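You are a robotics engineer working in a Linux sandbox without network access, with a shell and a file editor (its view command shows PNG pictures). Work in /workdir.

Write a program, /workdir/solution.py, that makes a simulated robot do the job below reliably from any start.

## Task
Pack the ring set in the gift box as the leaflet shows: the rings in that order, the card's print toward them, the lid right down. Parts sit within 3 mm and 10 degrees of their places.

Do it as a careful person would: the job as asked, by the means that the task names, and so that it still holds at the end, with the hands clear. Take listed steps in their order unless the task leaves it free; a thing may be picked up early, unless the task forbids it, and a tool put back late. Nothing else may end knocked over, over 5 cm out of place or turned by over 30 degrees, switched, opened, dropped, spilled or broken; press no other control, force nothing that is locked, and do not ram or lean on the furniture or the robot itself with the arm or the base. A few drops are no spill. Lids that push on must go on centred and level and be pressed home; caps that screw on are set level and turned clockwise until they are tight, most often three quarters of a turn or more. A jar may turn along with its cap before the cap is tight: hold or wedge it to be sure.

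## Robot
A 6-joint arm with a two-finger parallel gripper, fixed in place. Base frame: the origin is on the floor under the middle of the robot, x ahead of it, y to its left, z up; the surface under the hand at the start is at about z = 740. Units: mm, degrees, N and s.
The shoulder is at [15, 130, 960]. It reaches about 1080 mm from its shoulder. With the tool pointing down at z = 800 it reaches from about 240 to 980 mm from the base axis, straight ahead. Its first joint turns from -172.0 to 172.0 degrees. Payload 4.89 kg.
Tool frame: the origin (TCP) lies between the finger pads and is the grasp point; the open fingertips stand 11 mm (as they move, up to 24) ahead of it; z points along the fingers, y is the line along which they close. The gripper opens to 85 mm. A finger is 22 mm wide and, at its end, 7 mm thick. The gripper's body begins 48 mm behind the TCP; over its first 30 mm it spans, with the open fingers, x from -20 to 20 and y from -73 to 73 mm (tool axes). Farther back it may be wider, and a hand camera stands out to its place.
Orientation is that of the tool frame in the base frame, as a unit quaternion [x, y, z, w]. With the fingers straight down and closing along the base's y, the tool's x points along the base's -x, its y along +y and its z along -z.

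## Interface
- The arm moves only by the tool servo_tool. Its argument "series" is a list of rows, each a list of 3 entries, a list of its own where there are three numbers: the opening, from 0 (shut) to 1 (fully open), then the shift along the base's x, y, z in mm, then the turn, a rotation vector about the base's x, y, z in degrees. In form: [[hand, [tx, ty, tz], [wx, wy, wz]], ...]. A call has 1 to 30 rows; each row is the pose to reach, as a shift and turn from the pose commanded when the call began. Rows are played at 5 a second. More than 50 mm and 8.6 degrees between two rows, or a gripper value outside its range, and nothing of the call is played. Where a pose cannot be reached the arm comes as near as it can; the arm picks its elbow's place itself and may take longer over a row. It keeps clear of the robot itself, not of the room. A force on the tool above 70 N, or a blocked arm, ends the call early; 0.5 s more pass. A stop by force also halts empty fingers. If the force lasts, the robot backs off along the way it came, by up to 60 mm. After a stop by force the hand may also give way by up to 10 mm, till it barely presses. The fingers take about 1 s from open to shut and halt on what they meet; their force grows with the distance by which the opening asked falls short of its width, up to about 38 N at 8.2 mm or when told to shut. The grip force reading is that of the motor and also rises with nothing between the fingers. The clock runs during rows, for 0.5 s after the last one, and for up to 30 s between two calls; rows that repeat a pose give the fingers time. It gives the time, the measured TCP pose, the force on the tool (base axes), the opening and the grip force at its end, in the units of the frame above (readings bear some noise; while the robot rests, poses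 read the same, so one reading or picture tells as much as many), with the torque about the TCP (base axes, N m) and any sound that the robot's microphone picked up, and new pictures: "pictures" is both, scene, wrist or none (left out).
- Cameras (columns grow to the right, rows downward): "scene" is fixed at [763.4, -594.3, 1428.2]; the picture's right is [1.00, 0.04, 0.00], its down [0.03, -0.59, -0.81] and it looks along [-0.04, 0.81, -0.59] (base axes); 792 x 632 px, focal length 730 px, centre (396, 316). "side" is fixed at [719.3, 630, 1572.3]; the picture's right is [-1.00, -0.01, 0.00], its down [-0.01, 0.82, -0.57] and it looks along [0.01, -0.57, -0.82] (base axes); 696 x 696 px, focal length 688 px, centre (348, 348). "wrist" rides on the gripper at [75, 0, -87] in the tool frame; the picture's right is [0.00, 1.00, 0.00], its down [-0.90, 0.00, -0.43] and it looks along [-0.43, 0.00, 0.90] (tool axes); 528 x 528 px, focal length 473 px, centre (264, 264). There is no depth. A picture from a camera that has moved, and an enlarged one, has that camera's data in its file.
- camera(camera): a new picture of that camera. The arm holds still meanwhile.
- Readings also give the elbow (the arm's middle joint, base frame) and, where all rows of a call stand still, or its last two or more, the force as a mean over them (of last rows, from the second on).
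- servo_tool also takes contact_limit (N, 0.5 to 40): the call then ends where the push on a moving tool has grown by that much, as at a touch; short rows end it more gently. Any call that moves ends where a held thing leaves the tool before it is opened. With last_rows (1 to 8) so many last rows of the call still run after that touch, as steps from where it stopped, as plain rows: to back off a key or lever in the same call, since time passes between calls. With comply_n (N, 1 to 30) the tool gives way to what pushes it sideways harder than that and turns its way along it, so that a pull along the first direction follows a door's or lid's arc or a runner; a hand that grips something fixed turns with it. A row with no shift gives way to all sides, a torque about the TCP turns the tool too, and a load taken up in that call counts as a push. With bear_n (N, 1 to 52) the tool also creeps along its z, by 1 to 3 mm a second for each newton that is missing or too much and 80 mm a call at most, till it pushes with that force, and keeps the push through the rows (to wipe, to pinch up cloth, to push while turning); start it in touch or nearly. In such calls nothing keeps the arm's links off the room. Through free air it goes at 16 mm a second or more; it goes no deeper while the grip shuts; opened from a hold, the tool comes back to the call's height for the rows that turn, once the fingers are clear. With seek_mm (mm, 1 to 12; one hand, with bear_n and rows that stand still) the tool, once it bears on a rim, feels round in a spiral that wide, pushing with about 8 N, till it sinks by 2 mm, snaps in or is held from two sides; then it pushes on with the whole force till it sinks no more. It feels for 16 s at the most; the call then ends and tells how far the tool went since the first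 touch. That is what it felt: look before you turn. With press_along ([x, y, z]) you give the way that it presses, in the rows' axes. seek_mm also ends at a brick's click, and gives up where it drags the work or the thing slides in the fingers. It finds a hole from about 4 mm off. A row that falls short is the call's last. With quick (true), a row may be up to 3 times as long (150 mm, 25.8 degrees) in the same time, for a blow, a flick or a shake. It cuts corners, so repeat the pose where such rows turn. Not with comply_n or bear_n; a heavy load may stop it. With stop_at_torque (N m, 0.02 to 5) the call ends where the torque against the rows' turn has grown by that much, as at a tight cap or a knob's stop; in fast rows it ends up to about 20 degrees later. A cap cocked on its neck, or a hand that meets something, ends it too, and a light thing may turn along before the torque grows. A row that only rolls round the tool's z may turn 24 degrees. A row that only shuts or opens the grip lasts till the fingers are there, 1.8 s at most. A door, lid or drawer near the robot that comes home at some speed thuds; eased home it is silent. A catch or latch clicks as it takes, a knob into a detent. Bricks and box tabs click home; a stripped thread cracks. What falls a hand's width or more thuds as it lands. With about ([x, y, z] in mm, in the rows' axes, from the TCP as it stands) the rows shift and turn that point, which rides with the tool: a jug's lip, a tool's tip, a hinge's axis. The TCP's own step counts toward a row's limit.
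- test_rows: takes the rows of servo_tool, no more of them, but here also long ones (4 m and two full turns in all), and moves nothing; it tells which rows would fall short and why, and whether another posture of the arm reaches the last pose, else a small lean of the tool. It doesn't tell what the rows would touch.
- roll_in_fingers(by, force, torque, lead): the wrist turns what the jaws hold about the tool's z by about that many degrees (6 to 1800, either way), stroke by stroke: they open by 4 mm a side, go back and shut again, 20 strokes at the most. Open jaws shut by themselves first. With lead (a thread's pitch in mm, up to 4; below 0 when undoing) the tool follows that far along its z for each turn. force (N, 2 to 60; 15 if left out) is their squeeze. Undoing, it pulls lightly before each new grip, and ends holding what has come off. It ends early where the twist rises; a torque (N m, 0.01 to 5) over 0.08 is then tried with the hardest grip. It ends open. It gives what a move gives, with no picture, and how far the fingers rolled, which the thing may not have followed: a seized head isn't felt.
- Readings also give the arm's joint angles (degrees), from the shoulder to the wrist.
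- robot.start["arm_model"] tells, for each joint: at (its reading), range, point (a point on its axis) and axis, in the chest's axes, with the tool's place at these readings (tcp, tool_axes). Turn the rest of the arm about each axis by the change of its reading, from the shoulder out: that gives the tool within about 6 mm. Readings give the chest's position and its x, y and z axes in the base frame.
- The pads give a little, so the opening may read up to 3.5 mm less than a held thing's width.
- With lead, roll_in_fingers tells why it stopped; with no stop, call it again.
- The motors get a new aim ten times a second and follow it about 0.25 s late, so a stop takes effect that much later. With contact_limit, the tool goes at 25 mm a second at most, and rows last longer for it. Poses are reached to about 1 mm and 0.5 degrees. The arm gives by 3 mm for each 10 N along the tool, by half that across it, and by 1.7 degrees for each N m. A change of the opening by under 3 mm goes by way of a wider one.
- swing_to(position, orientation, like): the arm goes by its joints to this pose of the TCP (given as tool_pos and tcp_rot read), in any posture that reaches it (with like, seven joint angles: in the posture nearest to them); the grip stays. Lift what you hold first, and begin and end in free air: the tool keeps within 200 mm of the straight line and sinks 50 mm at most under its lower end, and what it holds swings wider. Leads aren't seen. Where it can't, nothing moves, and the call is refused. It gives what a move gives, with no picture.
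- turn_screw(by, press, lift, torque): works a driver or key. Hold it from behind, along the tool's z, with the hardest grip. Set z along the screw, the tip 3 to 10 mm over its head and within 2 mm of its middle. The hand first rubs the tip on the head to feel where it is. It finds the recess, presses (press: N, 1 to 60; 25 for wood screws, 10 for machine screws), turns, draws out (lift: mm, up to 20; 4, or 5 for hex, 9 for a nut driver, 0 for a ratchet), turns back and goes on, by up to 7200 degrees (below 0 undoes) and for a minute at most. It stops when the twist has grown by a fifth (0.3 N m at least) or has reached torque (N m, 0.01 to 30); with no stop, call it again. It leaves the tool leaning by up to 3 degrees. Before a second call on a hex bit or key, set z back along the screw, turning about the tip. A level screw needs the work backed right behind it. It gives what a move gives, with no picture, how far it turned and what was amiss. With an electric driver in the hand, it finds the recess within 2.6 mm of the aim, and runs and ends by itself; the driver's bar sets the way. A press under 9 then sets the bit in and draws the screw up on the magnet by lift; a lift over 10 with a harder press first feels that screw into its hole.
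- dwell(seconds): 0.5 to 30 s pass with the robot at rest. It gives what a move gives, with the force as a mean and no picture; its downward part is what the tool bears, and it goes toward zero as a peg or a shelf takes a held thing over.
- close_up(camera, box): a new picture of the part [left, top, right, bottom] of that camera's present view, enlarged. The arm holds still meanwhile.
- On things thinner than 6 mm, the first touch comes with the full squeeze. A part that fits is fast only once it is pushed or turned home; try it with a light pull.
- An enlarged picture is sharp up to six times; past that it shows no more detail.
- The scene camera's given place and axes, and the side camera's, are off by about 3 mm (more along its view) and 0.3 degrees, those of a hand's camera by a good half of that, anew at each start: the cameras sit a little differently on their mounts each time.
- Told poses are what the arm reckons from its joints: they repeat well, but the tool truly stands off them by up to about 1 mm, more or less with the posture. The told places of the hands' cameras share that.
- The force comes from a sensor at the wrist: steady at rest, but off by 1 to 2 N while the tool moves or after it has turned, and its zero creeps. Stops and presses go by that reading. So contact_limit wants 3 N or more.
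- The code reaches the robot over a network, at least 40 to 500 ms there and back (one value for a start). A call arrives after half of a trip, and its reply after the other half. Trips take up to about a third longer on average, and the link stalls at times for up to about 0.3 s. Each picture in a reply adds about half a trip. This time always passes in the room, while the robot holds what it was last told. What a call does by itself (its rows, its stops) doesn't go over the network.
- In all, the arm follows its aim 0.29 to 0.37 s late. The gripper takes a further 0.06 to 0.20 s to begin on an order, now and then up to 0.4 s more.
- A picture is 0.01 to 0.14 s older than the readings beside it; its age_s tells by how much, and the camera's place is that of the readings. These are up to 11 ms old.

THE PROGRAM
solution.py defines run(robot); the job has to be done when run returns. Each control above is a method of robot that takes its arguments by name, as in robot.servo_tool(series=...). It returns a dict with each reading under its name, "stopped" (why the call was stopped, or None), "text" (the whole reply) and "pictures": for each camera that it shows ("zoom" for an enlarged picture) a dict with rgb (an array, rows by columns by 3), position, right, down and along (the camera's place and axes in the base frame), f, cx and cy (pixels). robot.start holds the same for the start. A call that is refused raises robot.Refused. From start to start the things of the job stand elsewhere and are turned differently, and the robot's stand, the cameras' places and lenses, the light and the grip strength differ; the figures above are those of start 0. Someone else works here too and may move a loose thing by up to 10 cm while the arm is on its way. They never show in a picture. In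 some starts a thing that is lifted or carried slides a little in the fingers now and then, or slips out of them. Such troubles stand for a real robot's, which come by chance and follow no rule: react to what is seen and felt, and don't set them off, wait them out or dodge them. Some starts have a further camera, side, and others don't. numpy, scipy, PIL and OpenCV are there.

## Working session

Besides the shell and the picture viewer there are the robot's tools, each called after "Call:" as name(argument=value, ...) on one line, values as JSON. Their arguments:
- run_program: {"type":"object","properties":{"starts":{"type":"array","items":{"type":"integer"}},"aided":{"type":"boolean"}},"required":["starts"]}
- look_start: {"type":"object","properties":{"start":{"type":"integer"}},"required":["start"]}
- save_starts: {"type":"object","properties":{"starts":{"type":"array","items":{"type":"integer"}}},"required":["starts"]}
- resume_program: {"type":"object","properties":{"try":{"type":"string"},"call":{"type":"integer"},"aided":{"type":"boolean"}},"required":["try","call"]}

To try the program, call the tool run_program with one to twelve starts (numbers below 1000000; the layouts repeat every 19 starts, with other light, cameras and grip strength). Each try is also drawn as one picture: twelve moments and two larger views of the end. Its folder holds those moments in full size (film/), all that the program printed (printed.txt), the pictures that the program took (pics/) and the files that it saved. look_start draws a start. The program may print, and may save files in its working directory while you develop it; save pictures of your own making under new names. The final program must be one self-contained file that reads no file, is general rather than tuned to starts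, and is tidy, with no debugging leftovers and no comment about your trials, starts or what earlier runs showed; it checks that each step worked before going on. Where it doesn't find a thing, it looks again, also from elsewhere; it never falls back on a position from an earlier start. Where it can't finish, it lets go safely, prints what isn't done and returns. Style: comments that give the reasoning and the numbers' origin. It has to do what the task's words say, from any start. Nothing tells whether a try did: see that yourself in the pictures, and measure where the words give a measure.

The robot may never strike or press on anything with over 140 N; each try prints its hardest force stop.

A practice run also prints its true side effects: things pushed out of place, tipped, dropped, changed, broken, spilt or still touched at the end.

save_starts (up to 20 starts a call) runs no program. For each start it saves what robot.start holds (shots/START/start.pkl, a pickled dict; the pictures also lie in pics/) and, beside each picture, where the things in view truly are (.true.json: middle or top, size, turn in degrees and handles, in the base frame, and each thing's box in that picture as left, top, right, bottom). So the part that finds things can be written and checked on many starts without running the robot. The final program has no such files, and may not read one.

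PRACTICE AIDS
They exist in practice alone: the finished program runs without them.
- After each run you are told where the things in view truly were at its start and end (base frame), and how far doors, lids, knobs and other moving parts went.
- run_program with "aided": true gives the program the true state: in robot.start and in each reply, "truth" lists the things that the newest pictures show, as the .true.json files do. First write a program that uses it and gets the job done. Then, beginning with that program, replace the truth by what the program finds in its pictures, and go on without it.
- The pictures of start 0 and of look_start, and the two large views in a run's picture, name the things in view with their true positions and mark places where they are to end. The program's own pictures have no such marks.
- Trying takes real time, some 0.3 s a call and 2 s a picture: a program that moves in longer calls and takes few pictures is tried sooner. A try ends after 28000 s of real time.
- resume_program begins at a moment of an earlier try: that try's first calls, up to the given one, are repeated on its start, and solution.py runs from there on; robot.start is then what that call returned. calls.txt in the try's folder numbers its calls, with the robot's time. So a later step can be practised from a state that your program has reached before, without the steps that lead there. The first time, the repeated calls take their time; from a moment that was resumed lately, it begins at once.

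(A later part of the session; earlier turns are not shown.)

Call:
run_program(starts=[148,149,150,151,152,153,154,155,156,157,158,159])

```text
start 148: the program ran to its end; ended at 877 s after 433 calls; force stops 0; side effects: none; picture: runs/049_start148/film.png
truly, at the start (base frame, mm): ring pad middle [626.0, 249.0, 763.0], turned 153.0 degrees; green stone ring middle [596.0, 87.0, 766.0], turned -87.0 degrees; orange stone ring middle [449.0, 204.0, 754.0], turned 179.0 degrees; purple stone ring middle [553.0, -18.0, 744.0], turned -180.0 degrees; teal stone ring middle [486.0, 128.0, 766.0], turned -9.0 degrees; care card middle [750.0, -98.0, 771.0], turned -45.0 degrees; clear lid middle [807.0, -29.0, 770.0], turned 80.0 degrees; pink stone ring middle [556.0, 96.0, 772.0], turned -45.0 degrees; blue gift box middle [725.0, 75.0, 760.0], turned -45.0 degrees; ring packing board middle [697.0, 47.0, 754.0], turned -45.0 degrees; ring set leaflet middle [890.0, 221.0, 873.0], turned -43.0 degrees
truly, at the end (base frame, mm): ring pad middle [726.0, 75.0, 767.0], turned -45.0 degrees; green stone ring middle [694.0, 98.0, 781.0], turned -45.0 degrees; orange stone ring middle [712.0, 80.0, 781.0], turned 134.0 degrees; purple stone ring middle [730.0, 62.0, 781.0], turned 134.0 degrees; teal stone ring middle [748.0, 44.0, 781.0], turned -45.0 degrees; care card middle [737.0, 87.0, 783.0], turned -45.0 degrees; clear lid middle [726.0, 75.0, 786.0], turned 135.0 degrees; blue gift box middle [726.0, 75.0, 760.0], turned -45.0 degrees; ring packing board middle [697.0, 47.0, 754.0], turned -45.0 degrees; pink stone ring middle [556.0, 96.0, 772.0], turned -45.0 degrees; ring set leaflet middle [890.0, 221.0, 873.0], turned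 -43.0 degrees
The leaflet's order: green, orange, purple, teal
The pad is in its place.
The green ring is in its place.
The orange ring is in its place.
Trying again: the purple ring is no longer where it was.
The purple ring is in its place.
The teal ring is in its place.
The card is in its place.
The lid is in its place.

start 149: the program ran to its end; ended at 973 s after 474 calls; force stops 0; side effects: none; picture: runs/049_start149/film.png
truly, at the start (base frame, mm): ring pad middle [499.0, 249.0, 758.0], turned 15.0 degrees; green stone ring middle [633.0, 40.0, 754.0], turned 165.0 degrees; orange stone ring middle [534.0, 189.0, 744.0], turned 122.0 degrees; purple stone ring middle [704.0, 77.0, 766.0], turned 149.0 degrees; teal stone ring middle [568.0, 141.0, 744.0], turned -62.0 degrees; care card middle [821.0, -28.0, 771.0], turned -45.0 degrees; clear lid middle [863.0, 40.0, 770.0], turned -148.0 degrees
truly, at the end (base frame, mm): ring pad middle [795.0, 146.0, 767.0], turned -45.0 degrees; green stone ring middle [763.0, 168.0, 781.0], turned 135.0 degrees; orange stone ring middle [781.0, 149.0, 781.0], turned -46.0 degrees; purple stone ring middle [800.0, 132.0, 781.0], turned 135.0 degrees; teal stone ring middle [817.0, 114.0, 781.0], turned -45.0 degrees; care card middle [806.0, 157.0, 783.0], turned -46.0 degrees; clear lid middle [796.0, 146.0, 786.0], turned 135.0 degrees; blue gift box middle [795.0, 146.0, 760.0], turned -45.0 degrees; ring packing board middle [768.0, 117.0, 754.0], turned -45.0 degrees; pink stone ring middle [627.0, 167.0, 772.0], turned -45.0 degrees; ring set leaflet middle [958.0, 330.0, 873.0], turned -31.0 degrees
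The leaflet's order: green, orange, purple, teal
The pad is in its place.
The green ring is in its place.
The orange ring is in its place.
The purple ring is in its place.
The teal ring is in its place.
The card is in its place.
The lid is in its place.

start 150: the program ran to its end; ended at 1005 s after 495 calls; force stops 0; side effects: none; picture: runs/049_start150/film.png
truly, at the start (base frame, mm): ring pad middle [623.0, 271.0, 763.0], turned -132.0 degrees; green stone ring middle [642.0, 140.0, 766.0], turned 49.0 degrees; orange stone ring middle [447.0, 111.0, 744.0], turned 79.0 degrees; purple stone ring middle [546.0, 48.0, 744.0], turned 24.0 degrees; teal stone ring middle [509.0, 256.0, 744.0], turned 117.0 degrees; care card middle [786.0, -63.0, 771.0], turned -45.0 degrees; clear lid middle [863.0, 33.0, 770.0], turned -108.0 degrees; pink stone ring middle [591.0, 132.0, 772.0], turned -45.0 degrees; ring packing board middle [733.0, 82.0, 754.0], turned -45.0 degrees
truly, at the end (base frame, mm): ring pad middle [761.0, 110.0, 767.0], turned -45.0 degrees; green stone ring middle [729.0, 132.0, 781.0], turned 135.0 degrees; orange stone ring middle [747.0, 114.0, 781.0], turned 134.0 degrees; purple stone ring middle [765.0, 96.0, 781.0], turned -45.0 degrees; teal stone ring middle [784.0, 78.0, 781.0], turned 135.0 degrees; care card middle [773.0, 121.0, 783.0], turned -45.0 degrees; clear lid middle [761.0, 110.0, 786.0], turned -45.0 degrees; blue gift box middle [761.0, 110.0, 760.0], turned -45.0 degrees; ring packing board middle [733.0, 82.0, 754.0], turned -45.0 degrees; pink stone ring middle [591.0, 132.0, 772.0], turned -45.0 degrees; ring set leaflet middle [906.0, 256.0, 873.0], turned -46.0 degrees
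The leaflet's order: green, orange, purple, teal
The pad is in its place.
The green ring is in its place.
The orange ring is in its place.
The purple ring is in its place.
Trying again: stopped in row 20: the held thing left the tool.
The teal ring is in its place.
The card is in its place.
The lid is in its place.

start 151: the program ran to its end; ended at 772 s after 371 calls; force stops 0; side effects: none; picture: runs/049_start151/film.png
truly, at the start (base frame, mm): ring pad middle [576.0, 166.0, 759.0], turned -114.0 degrees; green stone ring middle [684.0, -71.0, 766.0], turned 104.0 degrees; orange stone ring middle [520.0, 74.0, 766.0], turned 127.0 degrees; purple stone ring middle [615.0, -123.0, 754.0], turned -6.0 degrees; teal stone ring middle [559.0, 59.0, 766.0], turned 139.0 degrees; care card middle [786.0, -204.0, 771.0], turned -45.0 degrees; clear lid middle [965.0, -156.0, 769.0], turned -157.0 degrees; pink stone ring middle [591.0, -10.0, 772.0], turned -45.0 degrees; blue gift box middle [761.0, -31.0, 760.0], turned -45.0 degrees; ring packing board middle [733.0, -59.0, 754.0], turned -45.0 degrees
truly, at the end (base frame, mm): ring pad middle [761.0, -31.0, 767.0], turned -45.0 degrees; green stone ring middle [730.0, -10.0, 781.0], turned 134.0 degrees; orange stone ring middle [748.0, -27.0, 781.0], turned 135.0 degrees; purple stone ring middle [766.0, -45.0, 781.0], turned -46.0 degrees; teal stone ring middle [784.0, -63.0, 781.0], turned 135.0 degrees; care card middle [773.0, -20.0, 783.0], turned -45.0 degrees; clear lid middle [761.0, -31.0, 786.0], turned 135.0 degrees; blue gift box middle [761.0, -31.0, 760.0], turned -45.0 degrees; ring packing board middle [733.0, -59.0, 754.0], turned -45.0 degrees;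 pink stone ring middle [591.0, -10.0, 772.0], turned -45.0 degrees; ring set leaflet middle [946.0, 169.0, 873.0], turned -36.0 degrees
The leaflet's order: green, orange, purple, teal
The pad is in its place.
The green ring is in its place.
The orange ring is in its place.
The purple ring is in its place.
The teal ring is in its place.
The card is in its place.
The lid is in its place.

start 152: the program ran to its end; ended at 875 s after 448 calls; force stops 0; side effects: none; picture: runs/049_start152/film.png
truly, at the start (base frame, mm): ring pad middle [663.0, 325.0, 763.0], turned -81.0 degrees; green stone ring middle [673.0, 59.0, 753.0], turned -134.0 degrees; orange stone ring middle [587.0, 220.0, 750.0], turned -40.0 degrees; purple stone ring middle [720.0, 178.0, 766.0], turned -86.0 degrees; teal stone ring middle [610.0, 149.0, 744.0], turned -40.0 degrees; care card middle [856.0, 8.0, 771.0], turned -45.0 degrees; clear lid middle [1015.0, -16.0, 768.0], turned 11.0 degrees; pink stone ring middle [662.0, 202.0, 772.0], turned -45.0 degrees
truly, at the end (base frame, mm): ring pad middle [833.0, 181.0, 767.0], turned -45.0 degrees; green stone ring middle [801.0, 203.0, 781.0], turned 135.0 degrees; orange stone ring middle [819.0, 185.0, 781.0], turned -45.0 degrees; purple stone ring middle [837.0, 167.0, 781.0], turned -45.0 degrees; teal stone ring middle [855.0, 149.0, 781.0], turned -45.0 degrees; care card middle [844.0, 193.0, 783.0], turned -45.0 degrees; clear lid middle [833.0, 182.0, 786.0], turned 135.0 degrees; blue gift box middle [832.0, 181.0, 760.0], turned -45.0 degrees; ring packing board middle [803.0, 153.0, 754.0], turned -45.0 degrees; pink stone ring middle [662.0, 202.0, 772.0], turned -45.0 degrees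; ring set leaflet middle [988.0, 403.0, 873.0], turned -45.0 degrees
The leaflet's order: green, orange, purple, teal
The pad is in its place.
The green ring is in its place.
The orange ring is in its place.
The purple ring is in its place.
The teal ring is in its place.
The card is in its place.
The lid is in its place.

start 153: the program ran to its end; ended at 872 s after 433 calls; force stops 0; side effects: none; picture: runs/049_start153/film.png
truly, at the start (base frame, mm): ring pad middle [660.0, 0.0, 760.0], turned -40.0 degrees; green stone ring middle [586.0, 29.0, 744.0], turned -166.0 degrees; orange stone ring middle [550.0, 140.0, 766.0], turned 122.0 degrees; purple stone ring middle [592.0, 68.0, 754.0], turned -98.0 degrees; teal stone ring middle [546.0, 273.0, 744.0], turned 65.0 degrees; care card middle [786.0, -63.0, 771.0], turned -45.0 degrees; clear lid middle [913.0, 57.0, 769.0], turned -89.0 degrees
truly, at the end (base frame, mm): ring pad middle [763.0, 112.0, 767.0], turned -45.0 degrees; green stone ring middle [731.0, 134.0, 781.0], turned 135.0 degrees; orange stone ring middle [749.0, 116.0, 781.0], turned 135.0 degrees; purple stone ring middle [766.0, 98.0, 781.0], turned -46.0 degrees; teal stone ring middle [785.0, 80.0, 781.0], turned -46.0 degrees; care card middle [774.0, 124.0, 783.0], turned -45.0 degrees; clear lid middle [763.0, 111.0, 786.0], turned -45.0 degrees; blue gift box middle [762.0, 112.0, 760.0], turned -45.0 degrees; ring packing board middle [733.0, 82.0, 754.0], turned -45.0 degrees; pink stone ring middle [591.0, 132.0, 772.0], turned -45.0 degrees; ring set leaflet middle [934.0, 324.0, 873.0], turned -36.0 degrees
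The leaflet's order: green, orange, purple, teal
The pad is in its place.
The green ring is in its place.
The orange ring is in its place.
The purple ring is in its place.
The teal ring is in its place.
The card is in its place.
The lid is in its place.

start 154: the program ran to its end; ended at 899 s after 485 calls; force stops 0; side effects: none; picture: runs/049_start154/film.png
truly, at the start (base frame, mm): ring pad middle [765.0, 256.0, 763.0], turned 145.0 degrees; green stone ring middle [690.0, 30.0, 744.0], turned 62.0 degrees; orange stone ring middle [656.0, 116.0, 744.0], turned 81.0 degrees; purple stone ring middle [700.0, 5.0, 744.0], turned -25.0 degrees; teal stone ring middle [677.0, 59.0, 754.0], turned -99.0 degrees; care card middle [927.0, -63.0, 771.0], turned -45.0 degrees; clear lid middle [1037.0, -31.0, 770.0], turned 59.0 degrees; pink stone ring middle [733.0, 132.0, 772.0], turned -45.0 degrees; ring packing board middle [874.0, 82.0, 754.0], turned -45.0 degrees; blue gift box middle [902.0, 110.0, 760.0], turned -45.0 degrees
truly, at the end (base frame, mm): ring pad middle [903.0, 110.0, 767.0], turned -45.0 degrees; green stone ring middle [871.0, 132.0, 781.0], turned -46.0 degrees; orange stone ring middle [889.0, 115.0, 781.0], turned -45.0 degrees; purple stone ring middle [907.0, 96.0, 781.0], turned -45.0 degrees; teal stone ring middle [925.0, 78.0, 781.0], turned -45.0 degrees; care card middle [914.0, 121.0, 783.0], turned -45.0 degrees; clear lid middle [903.0, 110.0, 786.0], turned -45.0 degrees; blue gift box middle [903.0, 110.0, 760.0], turned -45.0 degrees; ring packing board middle [874.0, 82.0, 754.0], turned -45.0 degrees; pink stone ring middle [733.0, 132.0, 772.0], turned -45.0 degrees; ring set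 leaflet middle [1081.0, 238.0, 873.0], turned -44.0 degrees
The leaflet's order: green, orange, purple, teal
The pad is in its place.
The green ring is in its place.
The orange ring is in its place.
The purple ring is in its place.
The teal ring is in its place.
The card is in its place.
The lid is in its place.

start 155: the program ran to its end; ended at 844 s after 365 calls; force stops 0; side effects: none; picture: runs/049_start155/film.png
truly, at the start (base frame, mm): ring pad middle [699.0, 185.0, 763.0], turned 5.0 degrees; green stone ring middle [617.0, -7.0, 766.0], turned 148.0 degrees; orange stone ring middle [537.0, 75.0, 766.0], turned 116.0 degrees; purple stone ring middle [668.0, -97.0, 754.0], turned 165.0 degrees; teal stone ring middle [590.0, 16.0, 766.0], turned 11.0 degrees; care card middle [821.0, -169.0, 771.0], turned -45.0 degrees; clear lid middle [901.0, -59.0, 770.0], turned -141.0 degrees; pink stone ring middle [626.0, 25.0, 772.0], turned -45.0 degrees; ring packing board middle [768.0, -24.0, 754.0], turned -45.0 degrees; blue gift box middle [796.0, 4.0, 760.0], turned -45.0 degrees
truly, at the end (base frame, mm): ring pad middle [797.0, 5.0, 767.0], turned -45.0 degrees; green stone ring middle [765.0, 27.0, 781.0], turned 135.0 degrees; orange stone ring middle [783.0, 9.0, 781.0], turned 135.0 degrees; purple stone ring middle [802.0, -9.0, 781.0], turned 135.0 degrees; teal stone ring middle [819.0, -27.0, 781.0], turned -46.0 degrees; care card middle [808.0, 16.0, 783.0], turned -45.0 degrees; clear lid middle [797.0, 5.0, 786.0], turned 135.0 degrees; blue gift box middle [797.0, 4.0, 760.0], turned -45.0 degrees; ring packing board middle [768.0, -24.0, 754.0], turned -45.0 degrees; pink stone ring middle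 [627.0, 25.0, 772.0], turned -45.0 degrees; ring set leaflet middle [1011.0, 195.0, 873.0], turned -56.0 degrees
The leaflet's order: green, orange, purple, teal
The pad is in its place.
The green ring is in its place.
The orange ring is in its place.
The purple ring is in its place.
The teal ring is in its place.
The card is in its place.
The lid is in its place.

start 156: the program ran to its end; ended at 1011 s after 609 calls; force stops 0; side effects: none; picture: runs/049_start156/film.png
truly, at the start (base frame, mm): ring pad middle [448.0, 215.0, 757.0], turned -22.0 degrees; green stone ring middle [687.0, 158.0, 766.0], turned -65.0 degrees; orange stone ring middle [581.0, 204.0, 766.0], turned 149.0 degrees; purple stone ring middle [637.0, 116.0, 766.0], turned -15.0 degrees; teal stone ring middle [549.0, 279.0, 754.0], turned 120.0 degrees; care card middle [786.0, -63.0, 771.0], turned -45.0 degrees; clear lid middle [878.0, -6.0, 770.0], turned -45.0 degrees; pink stone ring middle [591.0, 132.0, 772.0], turned -45.0 degrees; ring packing board middle [733.0, 82.0, 754.0], turned -45.0 degrees; blue gift box middle [761.0, 110.0, 760.0], turned -45.0 degrees
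truly, at the end (base frame, mm): ring pad middle [764.0, 106.0, 767.0], turned -48.0 degrees; green stone ring middle [733.0, 129.0, 781.0], turned -49.0 degrees; orange stone ring middle [750.0, 110.0, 781.0], turned 132.0 degrees; purple stone ring middle [768.0, 91.0, 781.0], turned -49.0 degrees; teal stone ring middle [785.0, 72.0, 781.0], turned 131.0 degrees; care card middle [776.0, 116.0, 783.0], turned -48.0 degrees; clear lid middle [764.0, 106.0, 786.0], turned -48.0 degrees; blue gift box middle [764.0, 106.0, 760.0], turned -48.0 degrees; ring packing board middle [733.0, 82.0, 754.0], turned -45.0 degrees; pink stone ring middle [591.0, 132.0, 772.0], turned -45.0 degrees; ring set leaflet middle [945.0, 283.0, 873.0], turned -41.0 degrees
The leaflet's order: green, orange, purple, teal
Trying again: stopped in row 10: the held thing left the tool.
Trying again: the box is no longer where it was.
The pad is in its place.
The green ring is in its place.
The orange ring is in its place.
The purple ring is in its place.
The teal ring is in its place.
The card is in its place.
The lid is in its place.

start 157: the program ran to its end; ended at 749 s after 388 calls; force stops 0; side effects: none; picture: runs/049_start157/film.png
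truly, at the start (base frame, mm): ring pad middle [742.0, 326.0, 758.0], turned 153.0 degrees; green stone ring middle [689.0, 174.0, 766.0], turned 86.0 degrees; orange stone ring middle [621.0, 236.0, 766.0], turned 177.0 degrees; purple stone ring middle [665.0, 51.0, 754.0], turned 102.0 degrees; teal stone ring middle [535.0, 115.0, 744.0], turned -18.0 degrees; care card middle [821.0, -28.0, 771.0], turned -45.0 degrees; clear lid middle [999.0, 39.0, 769.0], turned 51.0 degrees
truly, at the end (base frame, mm): ring pad middle [796.0, 145.0, 767.0], turned -45.0 degrees; green stone ring middle [763.0, 168.0, 781.0], turned 135.0 degrees; orange stone ring middle [781.0, 149.0, 781.0], turned 135.0 degrees; purple stone ring middle [799.0, 131.0, 781.0], turned 135.0 degrees; teal stone ring middle [817.0, 113.0, 781.0], turned -45.0 degrees; care card middle [807.0, 156.0, 783.0], turned -45.0 degrees; clear lid middle [796.0, 145.0, 786.0], turned 135.0 degrees; blue gift box middle [796.0, 146.0, 760.0], turned -45.0 degrees; ring packing board middle [768.0, 117.0, 754.0], turned -45.0 degrees; pink stone ring middle [627.0, 167.0, 772.0], turned -45.0 degrees; ring set leaflet middle [989.0, 358.0, 873.0], turned -52.0 degrees
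The leaflet's order: green, orange, purple, teal
The pad is in its place.
The green ring is in its place.
The orange ring is in its place.
The purple ring is in its place.
The teal ring is in its place.
The card is in its place.
The lid is in its place.

start 158: the program ran to its end; ended at 1191 s after 545 calls; force stops 0; side effects: none; picture: runs/049_start158/film.png
truly, at the start (base frame, mm): ring pad middle [741.0, 18.0, 763.0], turned 33.0 degrees; green stone ring middle [664.0, 193.0, 766.0], turned 0.0 degrees; orange stone ring middle [592.0, 230.0, 751.0], turned 26.0 degrees; purple stone ring middle [711.0, 134.0, 766.0], turned 53.0 degrees; teal stone ring middle [576.0, 134.0, 744.0], turned -49.0 degrees; care card middle [856.0, -63.0, 771.0], turned -45.0 degrees; clear lid middle [970.0, 78.0, 768.0], turned 54.0 degrees
truly, at the end (base frame, mm): ring pad middle [831.0, 110.0, 767.0], turned -45.0 degrees; green stone ring middle [800.0, 132.0, 781.0], turned -45.0 degrees; orange stone ring middle [817.0, 114.0, 781.0], turned 135.0 degrees; purple stone ring middle [835.0, 96.0, 781.0], turned -45.0 degrees; teal stone ring middle [453.0, 146.0, 741.0], turned -61.0 degrees; care card middle [856.0, -63.0, 771.0], turned -45.0 degrees; clear lid middle [970.0, 78.0, 768.0], turned 54.0 degrees; pink stone ring middle [662.0, 132.0, 772.0], turned -45.0 degrees; ring packing board middle [803.0, 82.0, 754.0], turned -45.0 degrees; blue gift box middle [832.0, 110.0, 760.0], turned -45.0 degrees
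The leaflet's order: green, orange, purple, teal
The pad is in its place.
Trying again: stopped in row 10: the held thing left the tool.
The green ring is in its place.
The orange ring is in its place.
The purple ring is in its place.
Trying again: the teal ring is no longer where it was.
Trying again: stopped in row 10: the held thing left the tool.
Trying again: the fingers can get no hold of the teal ring.
Trying again: the fingers can get no hold of the teal ring.
Trying again: the fingers can get no hold of the teal ring.
Trying again: the fingers can get no hold of the teal ring.
Trying again: the fingers can get no hold of the teal ring.
Trying again: the fingers can get no hold of the teal ring.
Trying again: the fingers can get no hold of the teal ring.
Trying again: the fingers can get no hold of the teal ring.
Trying again: the fingers can get no hold of the teal ring.
Trying again: the fingers can get no hold of the teal ring.
Trying again: the fingers can get no hold of the teal ring.
Trying again: the fingers can get no hold of the teal ring.
Giving up: the teal ring could not be put in its place. Not packed: teal ring, card, lid.

start 159: the program ran to its end; ended at 777 s after 406 calls; force stops 0; side effects: none; picture: runs/049_start159/film.png
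truly, at the start (base frame, mm): ring pad middle [795.0, -30.0, 763.0], turned 136.0 degrees; green stone ring middle [606.0, 22.0, 754.0], turned -95.0 degrees; orange stone ring middle [527.0, 164.0, 744.0], turned -39.0 degrees; purple stone ring middle [630.0, -12.0, 744.0], turned -49.0 degrees; teal stone ring middle [521.0, 98.0, 754.0], turned -116.0 degrees; care card middle [856.0, -134.0, 771.0], turned -45.0 degrees; clear lid middle [945.0, -28.0, 770.0], turned 137.0 degrees; pink stone ring middle [662.0, 61.0, 772.0], turned -45.0 degrees; ring packing board middle [803.0, 11.0, 754.0], turned -45.0 degrees; blue gift box middle [832.0, 40.0, 760.0], turned -45.0 degrees
truly, at the end (base frame, mm): ring pad middle [832.0, 40.0, 767.0], turned -45.0 degrees; green stone ring middle [800.0, 62.0, 781.0], turned -46.0 degrees; orange stone ring middle [818.0, 44.0, 781.0], turned -45.0 degrees; purple stone ring middle [836.0, 26.0, 781.0], turned -46.0 degrees; teal stone ring middle [854.0, 7.0, 781.0], turned -45.0 degrees; care card middle [843.0, 51.0, 783.0], turned -45.0 degrees; clear lid middle [832.0, 40.0, 786.0], turned 135.0 degrees; blue gift box middle [832.0, 40.0, 760.0], turned -45.0 degrees; ring packing board middle [803.0, 11.0, 754.0], turned -45.0 degrees; pink stone ring middle [662.0, 61.0, 772.0], turned -45.0 degrees; ring set leaflet middle [991.0, 196.0, 873.0], turned -46.0 degrees
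The leaflet's order: green, orange, purple, teal
The pad is in its place.
The green ring is in its place.
The orange ring is in its place.
The purple ring is in its place.
The teal ring is in its place.
The card is in its place.
The lid is in its place.
```

View /workdir/runs/049_start158/film.png

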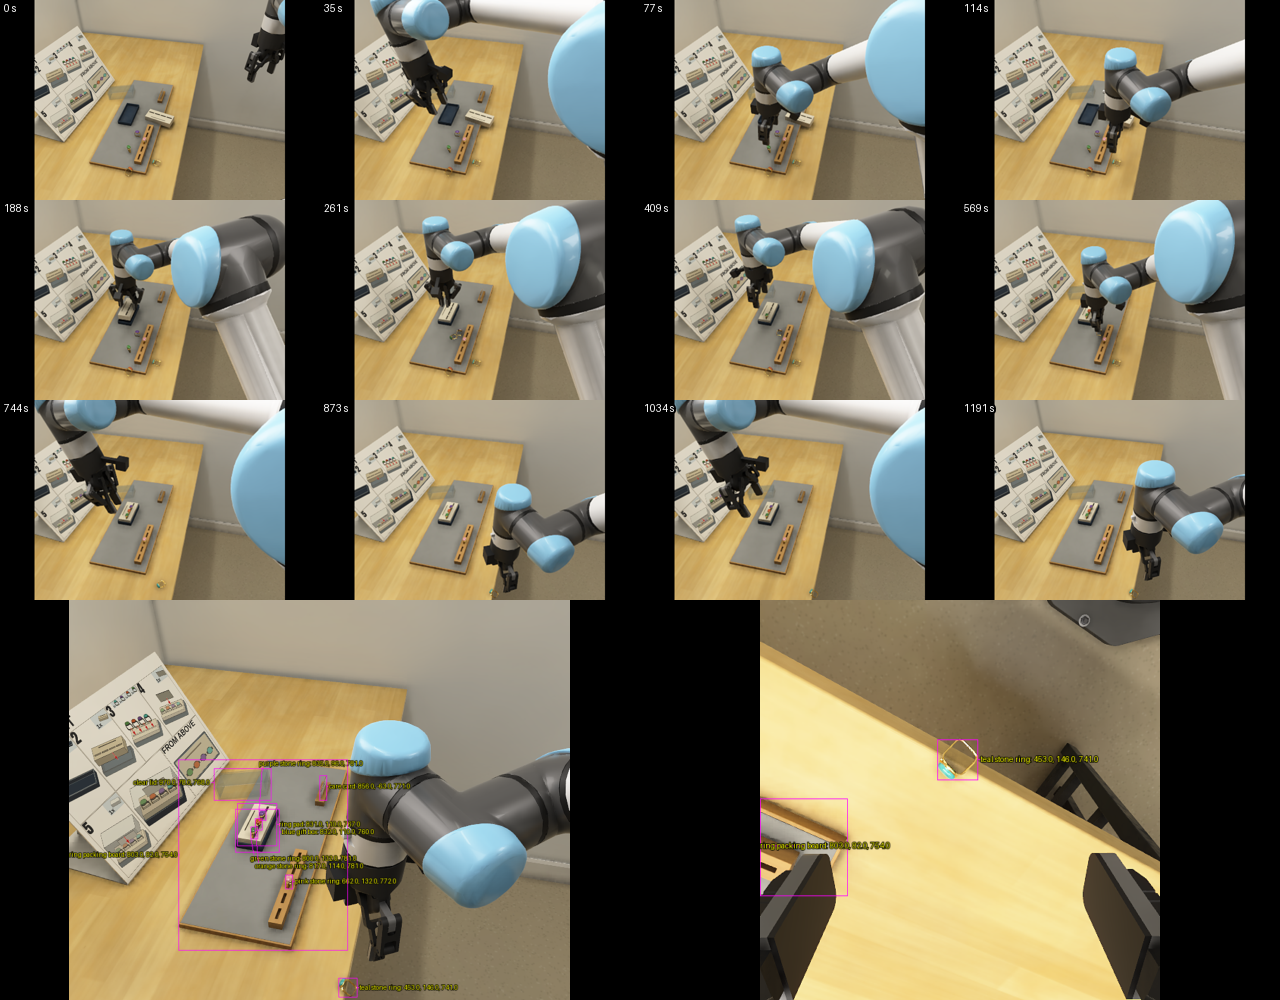

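```bash
cd /workdir; ls runs/049_start158; ls runs/049_start158/pics | tail -30; tail -150 runs/049_start158/calls.txt | cut -c1-160 | head -120
```

```text
calls.txt
film
film.png
pics
printed.txt
solution.py
565_wrist.json
565_wrist.png
567_wrist.json
567_wrist.png
569_wrist.json
569_wrist.png
572_zoom.json
572_zoom.png
574_zoom.json
574_zoom.png
576_wrist.json
576_wrist.png
578_wrist.json
578_wrist.png
580_wrist.json
580_wrist.png
583_zoom.json
583_zoom.png
585_zoom.json
585_zoom.png
588_wrist.json
588_wrist.png
590_wrist.json
590_wrist.png
592_wrist.json
592_wrist.png
595_zoom.json
595_zoom.png
597_zoom.json
597_zoom.png
396 794.3 s servo_tool
397 796.3 s servo_tool
398 798.8 s servo_tool
399 800.5 s servo_tool
400 801.6 s servo_tool
401 803.7 s servo_tool
402 807.0 s servo_tool
403 808.8 s servo_tool
404 809.0 s camera
405 812.4 s servo_tool
406 812.5 s camera
407 816.0 s servo_tool
408 816.2 s camera
409 821.1 s servo_tool
410 821.2 s close_up
411 825.8 s servo_tool
412 826.0 s close_up
413 830.3 s servo_tool
414 830.4 s close_up
415 834.9 s servo_tool
416 835.1 s close_up
417 838.3 s servo_tool
418 838.5 s close_up
419 842.9 s servo_tool
420 843.1 s close_up
421 854.8 s servo_tool
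422 855.0 s camera
423 858.4 s servo_tool
424 858.5 s camera
425 862.0 s servo_tool
426 862.2 s camera
427 867.3 s servo_tool
428 868.5 s servo_tool
429 868.7 s close_up
430 873.1 s servo_tool
431 873.2 s close_up
432 884.4 s servo_tool
433 884.5 s camera
434 887.7 s servo_tool
435 887.9 s camera
436 891.4 s servo_tool
437 891.5 s camera
438 896.6 s servo_tool
439 897.8 s servo_tool
440 898.0 s close_up
441 902.4 s servo_tool
442 902.5 s close_up
443 914.2 s servo_tool
444 914.4 s camera
445 917.8 s servo_tool
446 917.9 s camera
447 921.4 s servo_tool
448 921.5 s camera
449 926.6 s servo_tool
450 927.9 s servo_tool
451 928.0 s close_up
452 932.4 s servo_tool
453 932.6 s close_up
454 944.1 s servo_tool
455 944.2 s camera
456 947.6 s servo_tool
457 947.8 s camera
458 951.2 s servo_tool
459 951.4 s camera
460 956.5 s servo_tool
461 957.7 s servo_tool
462 957.9 s close_up
463 962.3 s servo_tool
464 962.5 s close_up
465 974.1 s servo_tool
466 974.2 s camera
467 977.6 s servo_tool
468 977.8 s camera
469 981.3 s servo_tool
470 981.5 s camera
471 986.5 s servo_tool
472 987.8 s servo_tool
473 987.9 s close_up
474 992.3 s servo_tool
475 992.6 s close_up
476 1004.1 s servo_tool
477 1004.3 s camera
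478 1007.6 s servo_tool
479 1007.8 s camera
480 1011.3 s servo_tool
481 1011.4 s camera
482 1016.6 s servo_tool
483 1017.6 s servo_tool
484 1017.8 s close_up
485 1022.1 s servo_tool
486 1022.3 s close_up
487 1033.8 s servo_tool
488 1034.0 s camera
489 1037.4 s servo_tool
490 1037.5 s camera
491 1041.0 s servo_tool
492 1041.2 s camera
493 1046.3 s servo_tool
494 1047.5 s servo_tool
495 1047.7 s close_up
496 1052.2 s servo_tool
497 1052.3 s close_up
498 1064.4 s servo_tool
499 1064.5 s camera
500 1068.0 s servo_tool
501 1068.1 s camera
502 1071.6 s servo_tool
503 1071.8 s camera
504 1076.9 s servo_tool
505 1078.1 s servo_tool
506 1078.3 s close_up
507 1082.7 s servo_tool
508 1082.9 s close_up
509 1094.8 s servo_tool
510 1095.0 s camera
511 1098.2 s servo_tool
512 1098.3 s camera
513 1101.8 s servo_tool
514 1101.9 s camera
515 1107.0 s servo_tool
```

```bash
cd /workdir; sed -n 420,900p solution.py
```

```text
    return part * weight[:, None], camera * weight[:, None], off * weight


def fit(outline, guess, views, reaches, freedom=FREE, frame=None):
    """The pose near the guess at which the outline lies on the pictures' edges.

    The search narrows through reaches. freedom says how far the guess may be off, along
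    and about the axes of frame (or its own), and holds what the pictures do not tell.
    """
    T, frame = guess, guess if frame is None else frame
    lever = np.eye(6)
    lever[:3, 3:] = np.radians(np.cross(np.eye(3), (frame - guess)[:3, 3])).T
    hold = np.kron(np.eye(2), frame[:3, :3].T) @ lever / np.array(freedom)[:, None]
    for reach in reaches:
        A, _, b = joined(*(edge_equations(view, outline, T, reach) for view in views))
        step = np.linalg.lstsq(np.r_[A, hold], np.r_[b, hold @ step_between(T, guess)], rcond=None)
        T = nudged(T, step[0])
    return T


def best_fit(outline, guesses, views, reaches, freedom=FREE, frame=None, least=.15):
    """Fit from each guess; gives the best agreement and its pose."""
    fits = [fit(outline, guess, views, reaches, freedom, frame) for guess in guesses]
    return max(((agreement(outline, T, views, least), T) for T in fits),
               key=lambda rated: rated[0], default=(0, None))


def refit(outline, T, view, freedom):
    """Fit a thing of known pose to one picture; if need be, from 1 mm to each side too."""
    rating, seen = best_fit(outline, [T], [view], CLOSE, freedom)
    if rating > .7:
        return rating, seen
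    guesses = [shift(x, y, 0) @ T for x, y in itertools.product((0, 1, -1), repeat=2)]
    return best_fit(outline, guesses, [view], CLOSE, freedom)


def fit_mount(views, known, outline=None, T=None):
    """Find how a camera sits off its told place, and put its views right.

    known lists (view, outline, pose) of things whose pose is certain. A further thing,
    seen in all the views, may be given with a rough pose that is fitted along.
    """
    error = inv(views[0].told) @ views[0].camera
    # The mounts are told to be off by about 3 mm and 0.3 degrees.
    hold = np.diag(1 / np.array([20] * 6 + [3, 3, 5, .3, .3, .3]))
    for reach in (6, 5, 4, 3, 2, 1.5, 1, .7, .7):
        rows = [edge_equations(view, outline, T, reach) for view in views if outline]
        for sighting in known:
            part, camera, off = edge_equations(*sighting, reach)
            rows.append((0 * part, camera, off))
        part, camera, off = joined(*rows)
        back = hold @ np.r_[np.zeros(6), step_between(error, pose())]
        step = np.linalg.lstsq(np.r_[np.c_[part, camera], hold], np.r_[off, back], rcond=None)[0]
        error = error @ nudged(pose(), step[6:])
        T = nudged(T, step[:6]) if outline else None
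        for view in views:
            view.camera = view.told @ error
    return error, T


# -------------------------------------------------------------------- finding things
def is_wood(hue, saturation):
    return (hue > 22) & (hue < 62) & (saturation > .27)


def is_dull(hue, saturation):
    return (saturation < .36) & ~((hue > 190) & (saturation > .25))


def rectangles(view, image, rate, middle, span, cell, count=1, yaws=range(0, 180, 3)):
    """Level poses at the height of middle where rate(flattened image) peaks, best first."""
    peaks = []
    for yaw in yaws:
        plane = shift(*middle) @ spin(Z, yaw)
        rating = rate(view.flattened(image, plane, (span, span), cell))
        for _ in range(count):
            _, value, _, at = cv2.minMaxLoc(rating)
            peaks.append((value, plane @ shift(*(np.array(at) * cell - span / 2), 0)))
            cv2.circle(rating, at, int(8 / cell), -9, -1)
    return distinct(peaks, count, 8, 10)


def distinct(rated, count, distance, angle):
    """The best of the (rating, pose) pairs, leaving out those close to a better one."""
    kept = []
    for value, T in sorted(rated, key=lambda pair: -pair[0]):
        if not any(within(turned_like(T, other), other, distance, angle) for _, other in kept):
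            kept.append((value, T))
        if len(kept) == count:
            break
    return kept


def patches(view, inside, around, size, middle, span, cell, count=1):
    """Rectangles of that size filled by one mask and framed by another; rated 0 to 1."""
    inner = np.round(np.array(size[:2]) / cell).astype(int)
    outer = inner + 2 * int(size[1] / 6 / cell)
    share = inner.prod() / outer.prod()

    def rate(flat):
        core, wider = cv2.blur(flat, tuple(inner)), cv2.blur(flat, tuple(outer))
        return core[..., 0] * (wider[..., 1] - share * core[..., 1]) / (1 - share)
    masks = np.float32(np.dstack([inside, around]))
    return rectangles(view, masks, rate, middle, span, cell, count)


def board_candidates(view):
    """A grey rectangle on the wooden table, anywhere in the arm's reach."""
    hue, saturation, value = view.hsv(128)
    wood = is_wood(hue, saturation)
    return patches(view, ~wood & (value > .2), wood & (value > .9), BOARD,
                   (650, 0, BOARD_Z), 1500, 5)


def lying_blocks(search, size, middle):
    """Rated poses of a block that lies flat or on its long side, from a search for its top."""
    rated = []
    for turn, (length, width, height) in ((pose(), size), (spin(X, 90), size[[0, 2, 1]])):
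        for rating, top in search((length, width), (*middle[:2], BOARD_Z + height - 2)):
            rated.append((rating, top @ shift(0, 0, -height / 2) @ turn))
    return rated


# Each of these gives rated rough poses of a part within span mm round a place.
def box_candidates(view, grey, middle, span):
    hue, saturation, value = view.hsv(grey)
    blue = (hue > 190) & (hue < 245) & (saturation > .2) & (value < 1)
    return patches(view, blue, ~blue, BOX, (*middle[:2], BOARD_Z + BOX[2] / 2), span, 1.5)


def pad_candidates(view, grey, middle, span):
    _, saturation, value = view.hsv(grey)
    white = (saturation < .16) & (value > 1.35)
    return lying_blocks(lambda size, at: patches(view, white, ~white, size, at, span, 1.5, 2),
                        PAD, middle)


def frames(view, inside, size, middle, span):
    """Rectangles of that size, filled by a mask, that show an edge along all four sides.

    Edges are averaged along their length to lift them out of the grain, and count the
    same however strong, so that faint ones are not outdone by those of other things.
    """
    length, width = (int(side) for side in size[:2])

    def sides(flat, along, across):
        slope = cv2.blur(cv2.Sobel(flat, cv2.CV_32F, 0, 1, ksize=1), (15, 1))
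        slope = slope - cv2.blur(slope, (1, 9))  # soft shadows drop out
        slope = cv2.sqrt(cv2.transform(slope * slope, np.ones((1, 3))))
        slope = cv2.dilate(slope ** 2 / (slope ** 2 + .7), np.ones((5, 1)))
        slope = cv2.blur(slope, (along, 1))
        return np.roll(slope, across // 2, 0) * np.roll(slope, -(across // 2), 0)

    def rate(flat):
        lab = np.ascontiguousarray(flat[..., :3])
        edges = sides(lab, length, width) * sides(cv2.transpose(lab), width, length).T
        return np.maximum(edges, 0) ** .25 * cv2.blur(flat[..., 3], (length, width))
    return rectangles(view, np.dstack([view.lab, np.float32(inside)]), rate, middle, span, 1.0, 3)


def lid_candidates(view, grey, middle, span):
    """The clear lid dulls what lies behind it: nothing in it is dark or of a full colour."""
    hue, saturation, value = view.hsv(grey)
    dull = is_dull(hue, saturation) & (value > .75)
    return lying_blocks(lambda size, at: frames(view, dull, size, at, span), LID, middle)


def card_candidates(view, grey, middle, span):
    """A card that has fallen flat: cream on one side and brown on the other."""
    hue, saturation, _ = view.hsv(grey)
    warm = (hue > 15) & (hue < 65) & (saturation > .06)
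    faces = frames(view, warm, CARD[::2], (*middle[:2], BOARD_Z - 4), span)
    return [(rating, face @ spin(X, 90)) for rating, face in faces]


def tipped(T, size):
    """A level block's pose, and the same tipped about its top, as over the board's edge."""
    top = shift(0, 0, np.abs(T[2, :3]) @ size / 2) @ level(T)
    return [T] + [top @ spin(axis, 11) @ inv(top) @ T for axis in (X, -X, Y, -Y)]


def straight_edges(view):
    """The two ends, in pixels, of each of the picture's longest straight edges."""
    detector = cv2.createLineSegmentDetector(cv2.LSD_REFINE_STD, .7, .7, .6)
    found = [detector.detect(np.uint8(np.clip(2.5 * channel + offset, 0, 255)))[0]
             for channel, offset in zip(cv2.split(view.lab), (0, 128, 70))]
    ends = np.concatenate([np.zeros((0, 1, 4))] + [f for f in found if f is not None])
    ends = ends.reshape(-1, 2, 2)
    return ends[np.argsort(-np.linalg.norm(ends[:, 1] - ends[:, 0], axis=1))[:250]]


def edges_in_space(views, edges):
    """The two ends of each line in space on which edges of two pictures overlap."""
    lines = [np.zeros((0, 2, 3))]
    for (view, own), (other, theirs) in itertools.permutations(zip(views, edges), 2):
        rays, fan = view.rays(own), other.rays(theirs)
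        planes = unit(np.cross(fan[:, 0], fan[:, 1]))
        slopes = np.inner(rays, planes).swapaxes(1, 2) + 1e-9
        far = (planes @ (other.eye - view.eye))[:, None] / slopes
        ends = view.eye + rays[:, None] * far[..., None]
        # Where those ends fall along the other picture's edge, from 0 to 1.
        way = fan[:, 1:] - fan[:, :1]
        share = ((unit(ends - other.eye) - fan[:, :1]) * way).sum(3) / (way * way).sum(2)
        overlap = np.ptp(np.clip(share, 0, 1), 2) / np.maximum(np.ptp(share, 2), 1)
        crosswise = np.abs(unit(np.cross(rays[:, 0], rays[:, 1])) @ planes.T) < .995
        on_table = (np.abs(ends[..., 2] - TABLE_Z - 55) < 58).all(2)
        lines.append(ends[(overlap > .6) & crosswise & on_table])
    return np.concatenate(lines)


def tumbled_blocks(views, size, floors):
    """Poses of a block at any tilt, for a part that has fallen against or onto others.

    The block is hinged on each edge that two pictures show and that belongs to nothing
    known, and is swung round it till its other edges lie on edges too.
    """
    edges = [straight_edges(view) for view in views]
    lines = edges_in_space(views, edges)
    lines = lines[np.unique(np.round(lines / 3), axis=0, return_index=True)[1]]
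    lines = lines[clearance(lines, views[-1].blocks).max(1) > 2]
    start, end = np.r_[lines, lines[:, ::-1]].transpose(1, 0, 2)
    hinges = np.tile(pose(), (len(start), 1, 1))
    x, y = unit(end - start), unit(np.cross(Z, end - start))
    hinges[:, :3] = np.stack([x, y, np.cross(x, y), start], 2)
    poses, pieces = [], []
    for axes in (np.roll(np.eye(3), -k, 0) for k in range(3)):
        length, width, height = axes @ size
        fitting = hinges[np.abs(np.linalg.norm(end - start, axis=1) / length - .85) < .22]
        for angle, side in itertools.product(range(0, 360, 6), (1, -1)[:1 + (min(size) > 3)]):
            middle = pose(axes, (length / 2, side * width / 2, height / 2))
            poses.append(fitting @ spin(X, angle) @ middle)
        for a, b in itertools.product((-.5, .5), repeat=2) if length > 3 else ():
            ends = np.array([(-.5, a, b), (.5, a, b)]) @ axes * size
            pieces.append(line(*ends, Z, max(size) / 5))
    poses = np.concatenate(poses)
    points = corners(size) @ poses[:, :3, :3].swapaxes(1, 2) + poses[:, None, :3, 3]
    poses = poses[clearance(points, floors).min(1) > -4]
    points, along, _ = joined(*pieces)
    points = points @ poses[:, :3, :3].swapaxes(1, 2) + poses[:, None, :3, 3]
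    along = along @ poses[:, :3, :3].swapaxes(1, 2)

    hits, shown = np.zeros((2, len(poses)))
    for view, ends in zip(views, edges):
        drawn = np.zeros((18, *view.size[::-1]), np.uint8)  # a layer for each 10 degrees
        thickness = int(size[0] / 20 * view.f / view.depth(view.at_height(view.centre, BOARD_Z)))
        for (a, b), turn in itertools.product(ends, (-5, 5)):
            layer = drawn[int((heading(b - a) + turn) // 10) % 18]
            cv2.line(layer, np.int32(a + .5), np.int32(b + .5), 1, max(2, thickness))
        pixels, inside = view.project(points), view.shows(points)
        layers = np.int32(heading((view.project(points + along) - pixels).T).T // 10) % 18
        columns, rows = np.int32((pixels + .5) * inside[..., None]).transpose(2, 0, 1)
        hits += (drawn[layers, rows, columns] * inside).mean(1)
        shown += inside.mean(1)
    rating = hits / (shown + .5)
    rated = [(rating[k], poses[k]) for k in np.argsort(-rating)[:600]]
    return [T for _, T in distinct(rated, 8, 6, 180)]


def colour_blobs(hsv, colour, paler=1.0):
    """(area in pixels, middle) of each blob of a stone's colour, and the mask of them."""
    low, high, saturation, value = STONE_COLOURS[colour]
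    mask = np.uint8((hsv[0] > low) & (hsv[0] < high) & (hsv[1] > saturation * paler)
                    & (hsv[2] > value))
    mask = cv2.morphologyEx(mask, cv2.MORPH_OPEN, np.ones((3, 3)))
    _, _, stats, middles = cv2.connectedComponentsWithStats(mask)
    return list(zip(stats[1:, cv2.CC_STAT_AREA], middles[1:])), mask


def stone_sightings(view, grey, colour):
    """(area in mm2, pixel) of each thing that may be that stone, largest first."""
    blobs, sightings = sorted(colour_blobs(view.hsv(grey), colour)[0], key=lambda b: -b[0]), []
    while blobs:
        scale = view.f / view.depth(view.at_height(blobs[0][1], BOARD_Z + 10))
        # Glints and the band cut a stone into pieces; gather those within its length.
        near = [np.linalg.norm(middle - blobs[0][1]) < 14 * scale for _, middle in blobs]
        areas, middles = zip(*itertools.compress(blobs, near))
        blobs = [blob for blob, taken in zip(blobs, near) if not taken]
        if 6 < sum(areas) / scale ** 2 < 300:
            sightings.append((sum(areas) / scale ** 2, np.average(middles, 0, areas)))
    return sightings


def ring_turns():
    """Orientations about 12 degrees apart; a ring looks the same turned half round."""
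    k = np.arange(300) + .5
    angles = [(2.39996 * i, np.arccos(1 - i / 150), roll)  # a golden-angle spiral
              for i in k for roll in np.radians(np.arange(0, 180, 12))]
    return Rotation.from_euler("ZYZ", angles).as_matrix()


def ring_guesses(views, grey, colour, stone):
    """Poses of a ring round its stone at which the band lies along lines in the pictures."""
    turns = ring_turns()
    points, normals = band_curve(28)
    free = points[:, 2] < 8
    points = (points[free] * .96 - Z * (STONE_Z + .7)) @ turns.transpose(0, 2, 1) + stone
    along = np.cross(normals[free], Y) @ turns.transpose(0, 2, 1)
    rating = np.zeros(len(turns))
    for view in views:
        dx, dy = (cv2.Sobel(view.lab, cv2.CV_32F, *order, scale=.25) for order in ((1, 0), (0, 1)))
        tensor = np.dstack([(dy * dy).sum(2), (dx * dx).sum(2), -2 * (dx * dy).sum(2)])
        tensor /= tensor[..., :2].sum(2, keepdims=True) + 16  # all clear lines count alike
        tensor = cv2.GaussianBlur(tensor, (0, 0), view.f / view.depth(stone))
        on_stone = np.float32(colour_blobs(view.hsv(grey), colour)[1])
        pixels = view.project(points)
        tx, ty = unit(view.project(points + along) - pixels).transpose(2, 0, 1)
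        a, b, c, covered = cv2.split(cv2.remap(np.dstack([tensor, on_stone]), np.float32(pixels),
                                               None, cv2.INTER_LINEAR))
        lines = np.sqrt(np.maximum(a * tx * tx + b * ty * ty + c * tx * ty, 0))
        rating += np.where(covered > .5, .4, np.minimum(lines, .55)).mean(1)
    rated = [(rating[k], pose(turns[k], stone) @ shift(0, 0, -STONE_Z - .7))
             for k in np.argsort(-rating)[:200]]
    return [T for _, T in distinct(rated, 6, 99, 18)]


def find_leaflet(view, grey, board):
    """The pose of the leaflet's sheet, from its foot: paper with bare wood in front."""
    hue, saturation, value = view.hsv(grey)
    masks = np.dstack([(saturation < .2) & (value > .9), is_wood(hue, saturation)])
    cell, strip = 2, 6

    def rate(flat):
        flat = cv2.blur(flat, (LEAFLET[0] // cell, strip))
        return np.roll(flat[..., 0], -strip // 2, 0) * np.roll(flat[..., 1], strip // 2 + 1, 0)
    value, foot = rectangles(view, np.float32(masks), rate, apply(board, (0, 330, -BOARD[2])),
                             760, cell, 1, heading(board[:3, 0]) + np.arange(-40, 40, 1.5))[0]
    return foot @ spin(X, LEAFLET_SLOPE) @ shift(0, LEAFLET[1] / 2, 0) if value > .4 else None


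def read_leaflet(view, grey, leaflet):
    """The stones from left to right with the card behind them, as drawn from above.

    That drawing is the one with four large ovals in a level, evenly spaced row.
    """
    sheet = view.flattened(np.float32(view.rgb / grey), leaflet, (520, 300), .5)
    hsv = cv2.split(cv2.cvtColor(cv2.GaussianBlur(sheet, (0, 0), 1.5), cv2.COLOR_RGB2HSV))
    ovals = [(*middle, area, colour) for colour in STONE_COLOURS
             for area, middle in colour_blobs(hsv, colour, .7)[0] if 300 < area < 4000]
    rows = []
    for row in itertools.combinations(sorted(ovals), 4):
        x, y, areas, colours = zip(*row)
        pitch = np.mean(np.diff(x))
        if len(set(colours)) == 4 and max(np.ptp(y), np.ptp(np.diff(x))) < .25 * pitch:
            rows.append((min(areas), colours, np.mean(x), np.mean(y), pitch))
    if not rows:
        return None
    _, colours, x, y, pitch = max(rows)
    # The beige pad reaches farther on the card's side of the row.
    beige = (hsv[0] > 25) & (hsv[0] < 70) & (hsv[1] > .12)
    below, above = (cv2.getRectSubPix(np.float32(beige), (int(3 * pitch), int(.35 * pitch)),
                                      (x, y + side * pitch)).mean() for side in (-1, 1))
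    return list(colours if above > below - .3 else colours[::-1])


BLOCK_HOPS = [shift(*way * axis) for way in (-5, 5) for axis in (X, Y, Z)]


def polished(outline, guesses, views, reaches, hops, least=.15):
    """The best fit; as it may have caught on a neighbouring edge, it is tried with hops."""
    rating, T = best_fit(outline, guesses, views, reaches, least=least)
    while T is not None:
        other = best_fit(outline, [T @ hop for hop in hops], views, reaches[-5:], least=least)
        if other[0] < rating + .02:
            break
        rating, T = other
    return rating, T


# Each measure_ function gives (agreement, pose) of a part near a place, from close views.
def measure_block(search, size, outline, views, grey, near):
    rated = [pair for view in views for pair in search(view, grey, near, 2.1 * size[0])]
    guesses = [guess for _, T in distinct(rated, 5, 3, 4) for guess in tipped(T, size)]
    return polished(outline, guesses, views, NARROWING, BLOCK_HOPS, .6)


def measure_box(views, grey, near):
    guesses = [T for view in views for _, T in box_candidates(view, grey, near, 240)]
    return best_fit(box_outline, guesses, views, NARROWING, (20, 20, 2, .05, .05, 20))


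def by_its_slots(views, body):
    """Of the four ways in which the pad fills that body, the one that its slots show."""
    ways = []
    for T in (body, *(body @ spin(axis, 180) for axis in (X, Y, Z))):
        # A face that no picture shows may have the slots; one seen blank has not.
        shown = any(len(slots_outline(apply(inv(T), view.eye))[0]) for view in views)
        ways.append((agreement(slots_outline, T, views, slack=True) if shown else .4, T))
    return fit(pad_outline, max(ways, key=lambda way: way[0])[1], views, NARROWING[6:])


def is_pale(size, views, grey, T):
    """Whether a block looks like pad or lid: the box has nearly their size, but is dark blue."""
    points, pale = apply(T, block_skin((pose(), size - 8), 4)), []
    for view in views:
        seen = points[view.shows(points) & ~hidden(points, view.eye, view.blocks)]
        columns, rows = np.int32(view.project(seen)).T
        pale.extend(is_dull(*view.hsv(grey)[:2])[rows, columns])
    return sum(pale) > .75 * len(pale)


def card_side(views, grey, card):
    """Masks of ink, of cream paper and of brown on the card's -y side; None if none shows it."""
    facing = [(unit(card[:3, 3] - view.eye) @ card[:3, 1], view) for view in views
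              if view.shows(apply(card, corners((46, 0, 24)))).all()]
    squareness, view = max(facing, key=lambda pair: pair[0], default=(0, None))
    if squareness < .2:
        return None
    hue, saturation, light = (view.flattened(image, card @ spin(X, 90), (46, 24), .2)
                              for image in (*view.hsv(grey)[:2], view.lab[..., 0]))
    ink = light < .7 * cv2.dilate(light, np.ones((1, 15)))
    return ink, saturation < .25, (hue > 22) & (hue < 36) & (saturation > .3) & (saturation < .6)


def is_card(views, grey, card):
    """Edges of other things may frame a card's size by chance; its colours tell it from those."""
    sides = [card_side(views, grey, T) for T in (card, card @ spin(Z, 180))]
    shares = [max(brown.mean(), cream.mean() * (ink.mean() > .015))
              for ink, cream, brown in filter(None, sides)]
    return min(shares, default=0) > .55


def by_its_print(views, grey, card):
    """The card's pose, turned so that the cream side is toward -y and the bold line on top."""
    ways = []
    for T in (card, card @ spin(Z, 180)):
        side = card_side(views, grey, T)
        if side is None:  # a side that no picture shows may be the cream one; a brown one is not
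            ways.append((.4, T))
        else:
            lower, upper = (half.mean() for half in np.split(side[0], 2))
            ways.append((side[1].mean(), T if upper >= lower else T @ spin(Y, 180)))
    return max(ways, key=lambda way: way[0])[1]


def stone_place(views, grey, colour, near):
    """Where the lines of sight to a stone cross, or None."""
    eyes, rays = [], []
    for view in views:
        for _, pixel in stone_sightings(view, grey, colour):
            if np.linalg.norm(view.at_height(pixel, near[2]) - near) < 45:
                eyes.append(view.eye)
                rays.append(view.rays(pixel))
                break
    if len(eyes) < 2:
        return None
    place, miss = crossing(eyes, rays)
    return place if miss < 4 else None


def measure_ring(views, grey, near, colour):
    stone = stone_place(views, grey, colour, near)
    guesses = [] if stone is None else ring_guesses(views, grey, colour, stone)
    hops = [shift(0, 0, STONE_Z) @ spin(axis, way) @ shift(0, 0, -STONE_Z)
            for way in (-12, -6, 6, 12) for axis in (X, Y, Z)]
    return polished(ring_outline, guesses, views, (3, 2.5) + CLOSE, hops)


# -------------------------------------------------------------------------- the hand
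FULL_OPENING = 85.0
# The told place of the wrist camera in the tool frame; it looks 25.5 degrees inward.
WRIST_CAMERA = shift(75, 0, -86.8) @ spin(Y, -25.5) @ spin(Z, 90)


def fingertip(opening):
    """How far the tips stand ahead of the TCP: the fingers swing on 57 mm links."""
    return 24.6 - 57.15 + np.sqrt(57.15 ** 2 - (opening / 2 - 5.4) ** 2)


def hand_blocks(opening):
    """The hand as blocks in the tool frame, from its told sizes and its pictures."""
    tip, inner = fingertip(opening), opening / 2
    blocks = []
    for side in (-1, 1):
        blocks += [(shift(0, side * (inner + 3.5), tip - 19), (22, 7, 38)),     # pad
                   (shift(0, side * (inner + 10), tip - 24), (15, 7, 35)),      # its back
                   (shift(0, side * (inner + 16), tip - 57), (36, 30, 38))]     # knuckle
    return blocks + [(shift(0, 0, -68), (40, 146, 40)),                         # body
                     (shift(0, 0, -135), (76, 76, 114)),                        # wrist
                     (shift(-43, 0, -106), (24, 34, 46)),                       # connector
                     (WRIST_CAMERA @ shift(0, 0, -17), (32, 32, 32))]           # camera
```

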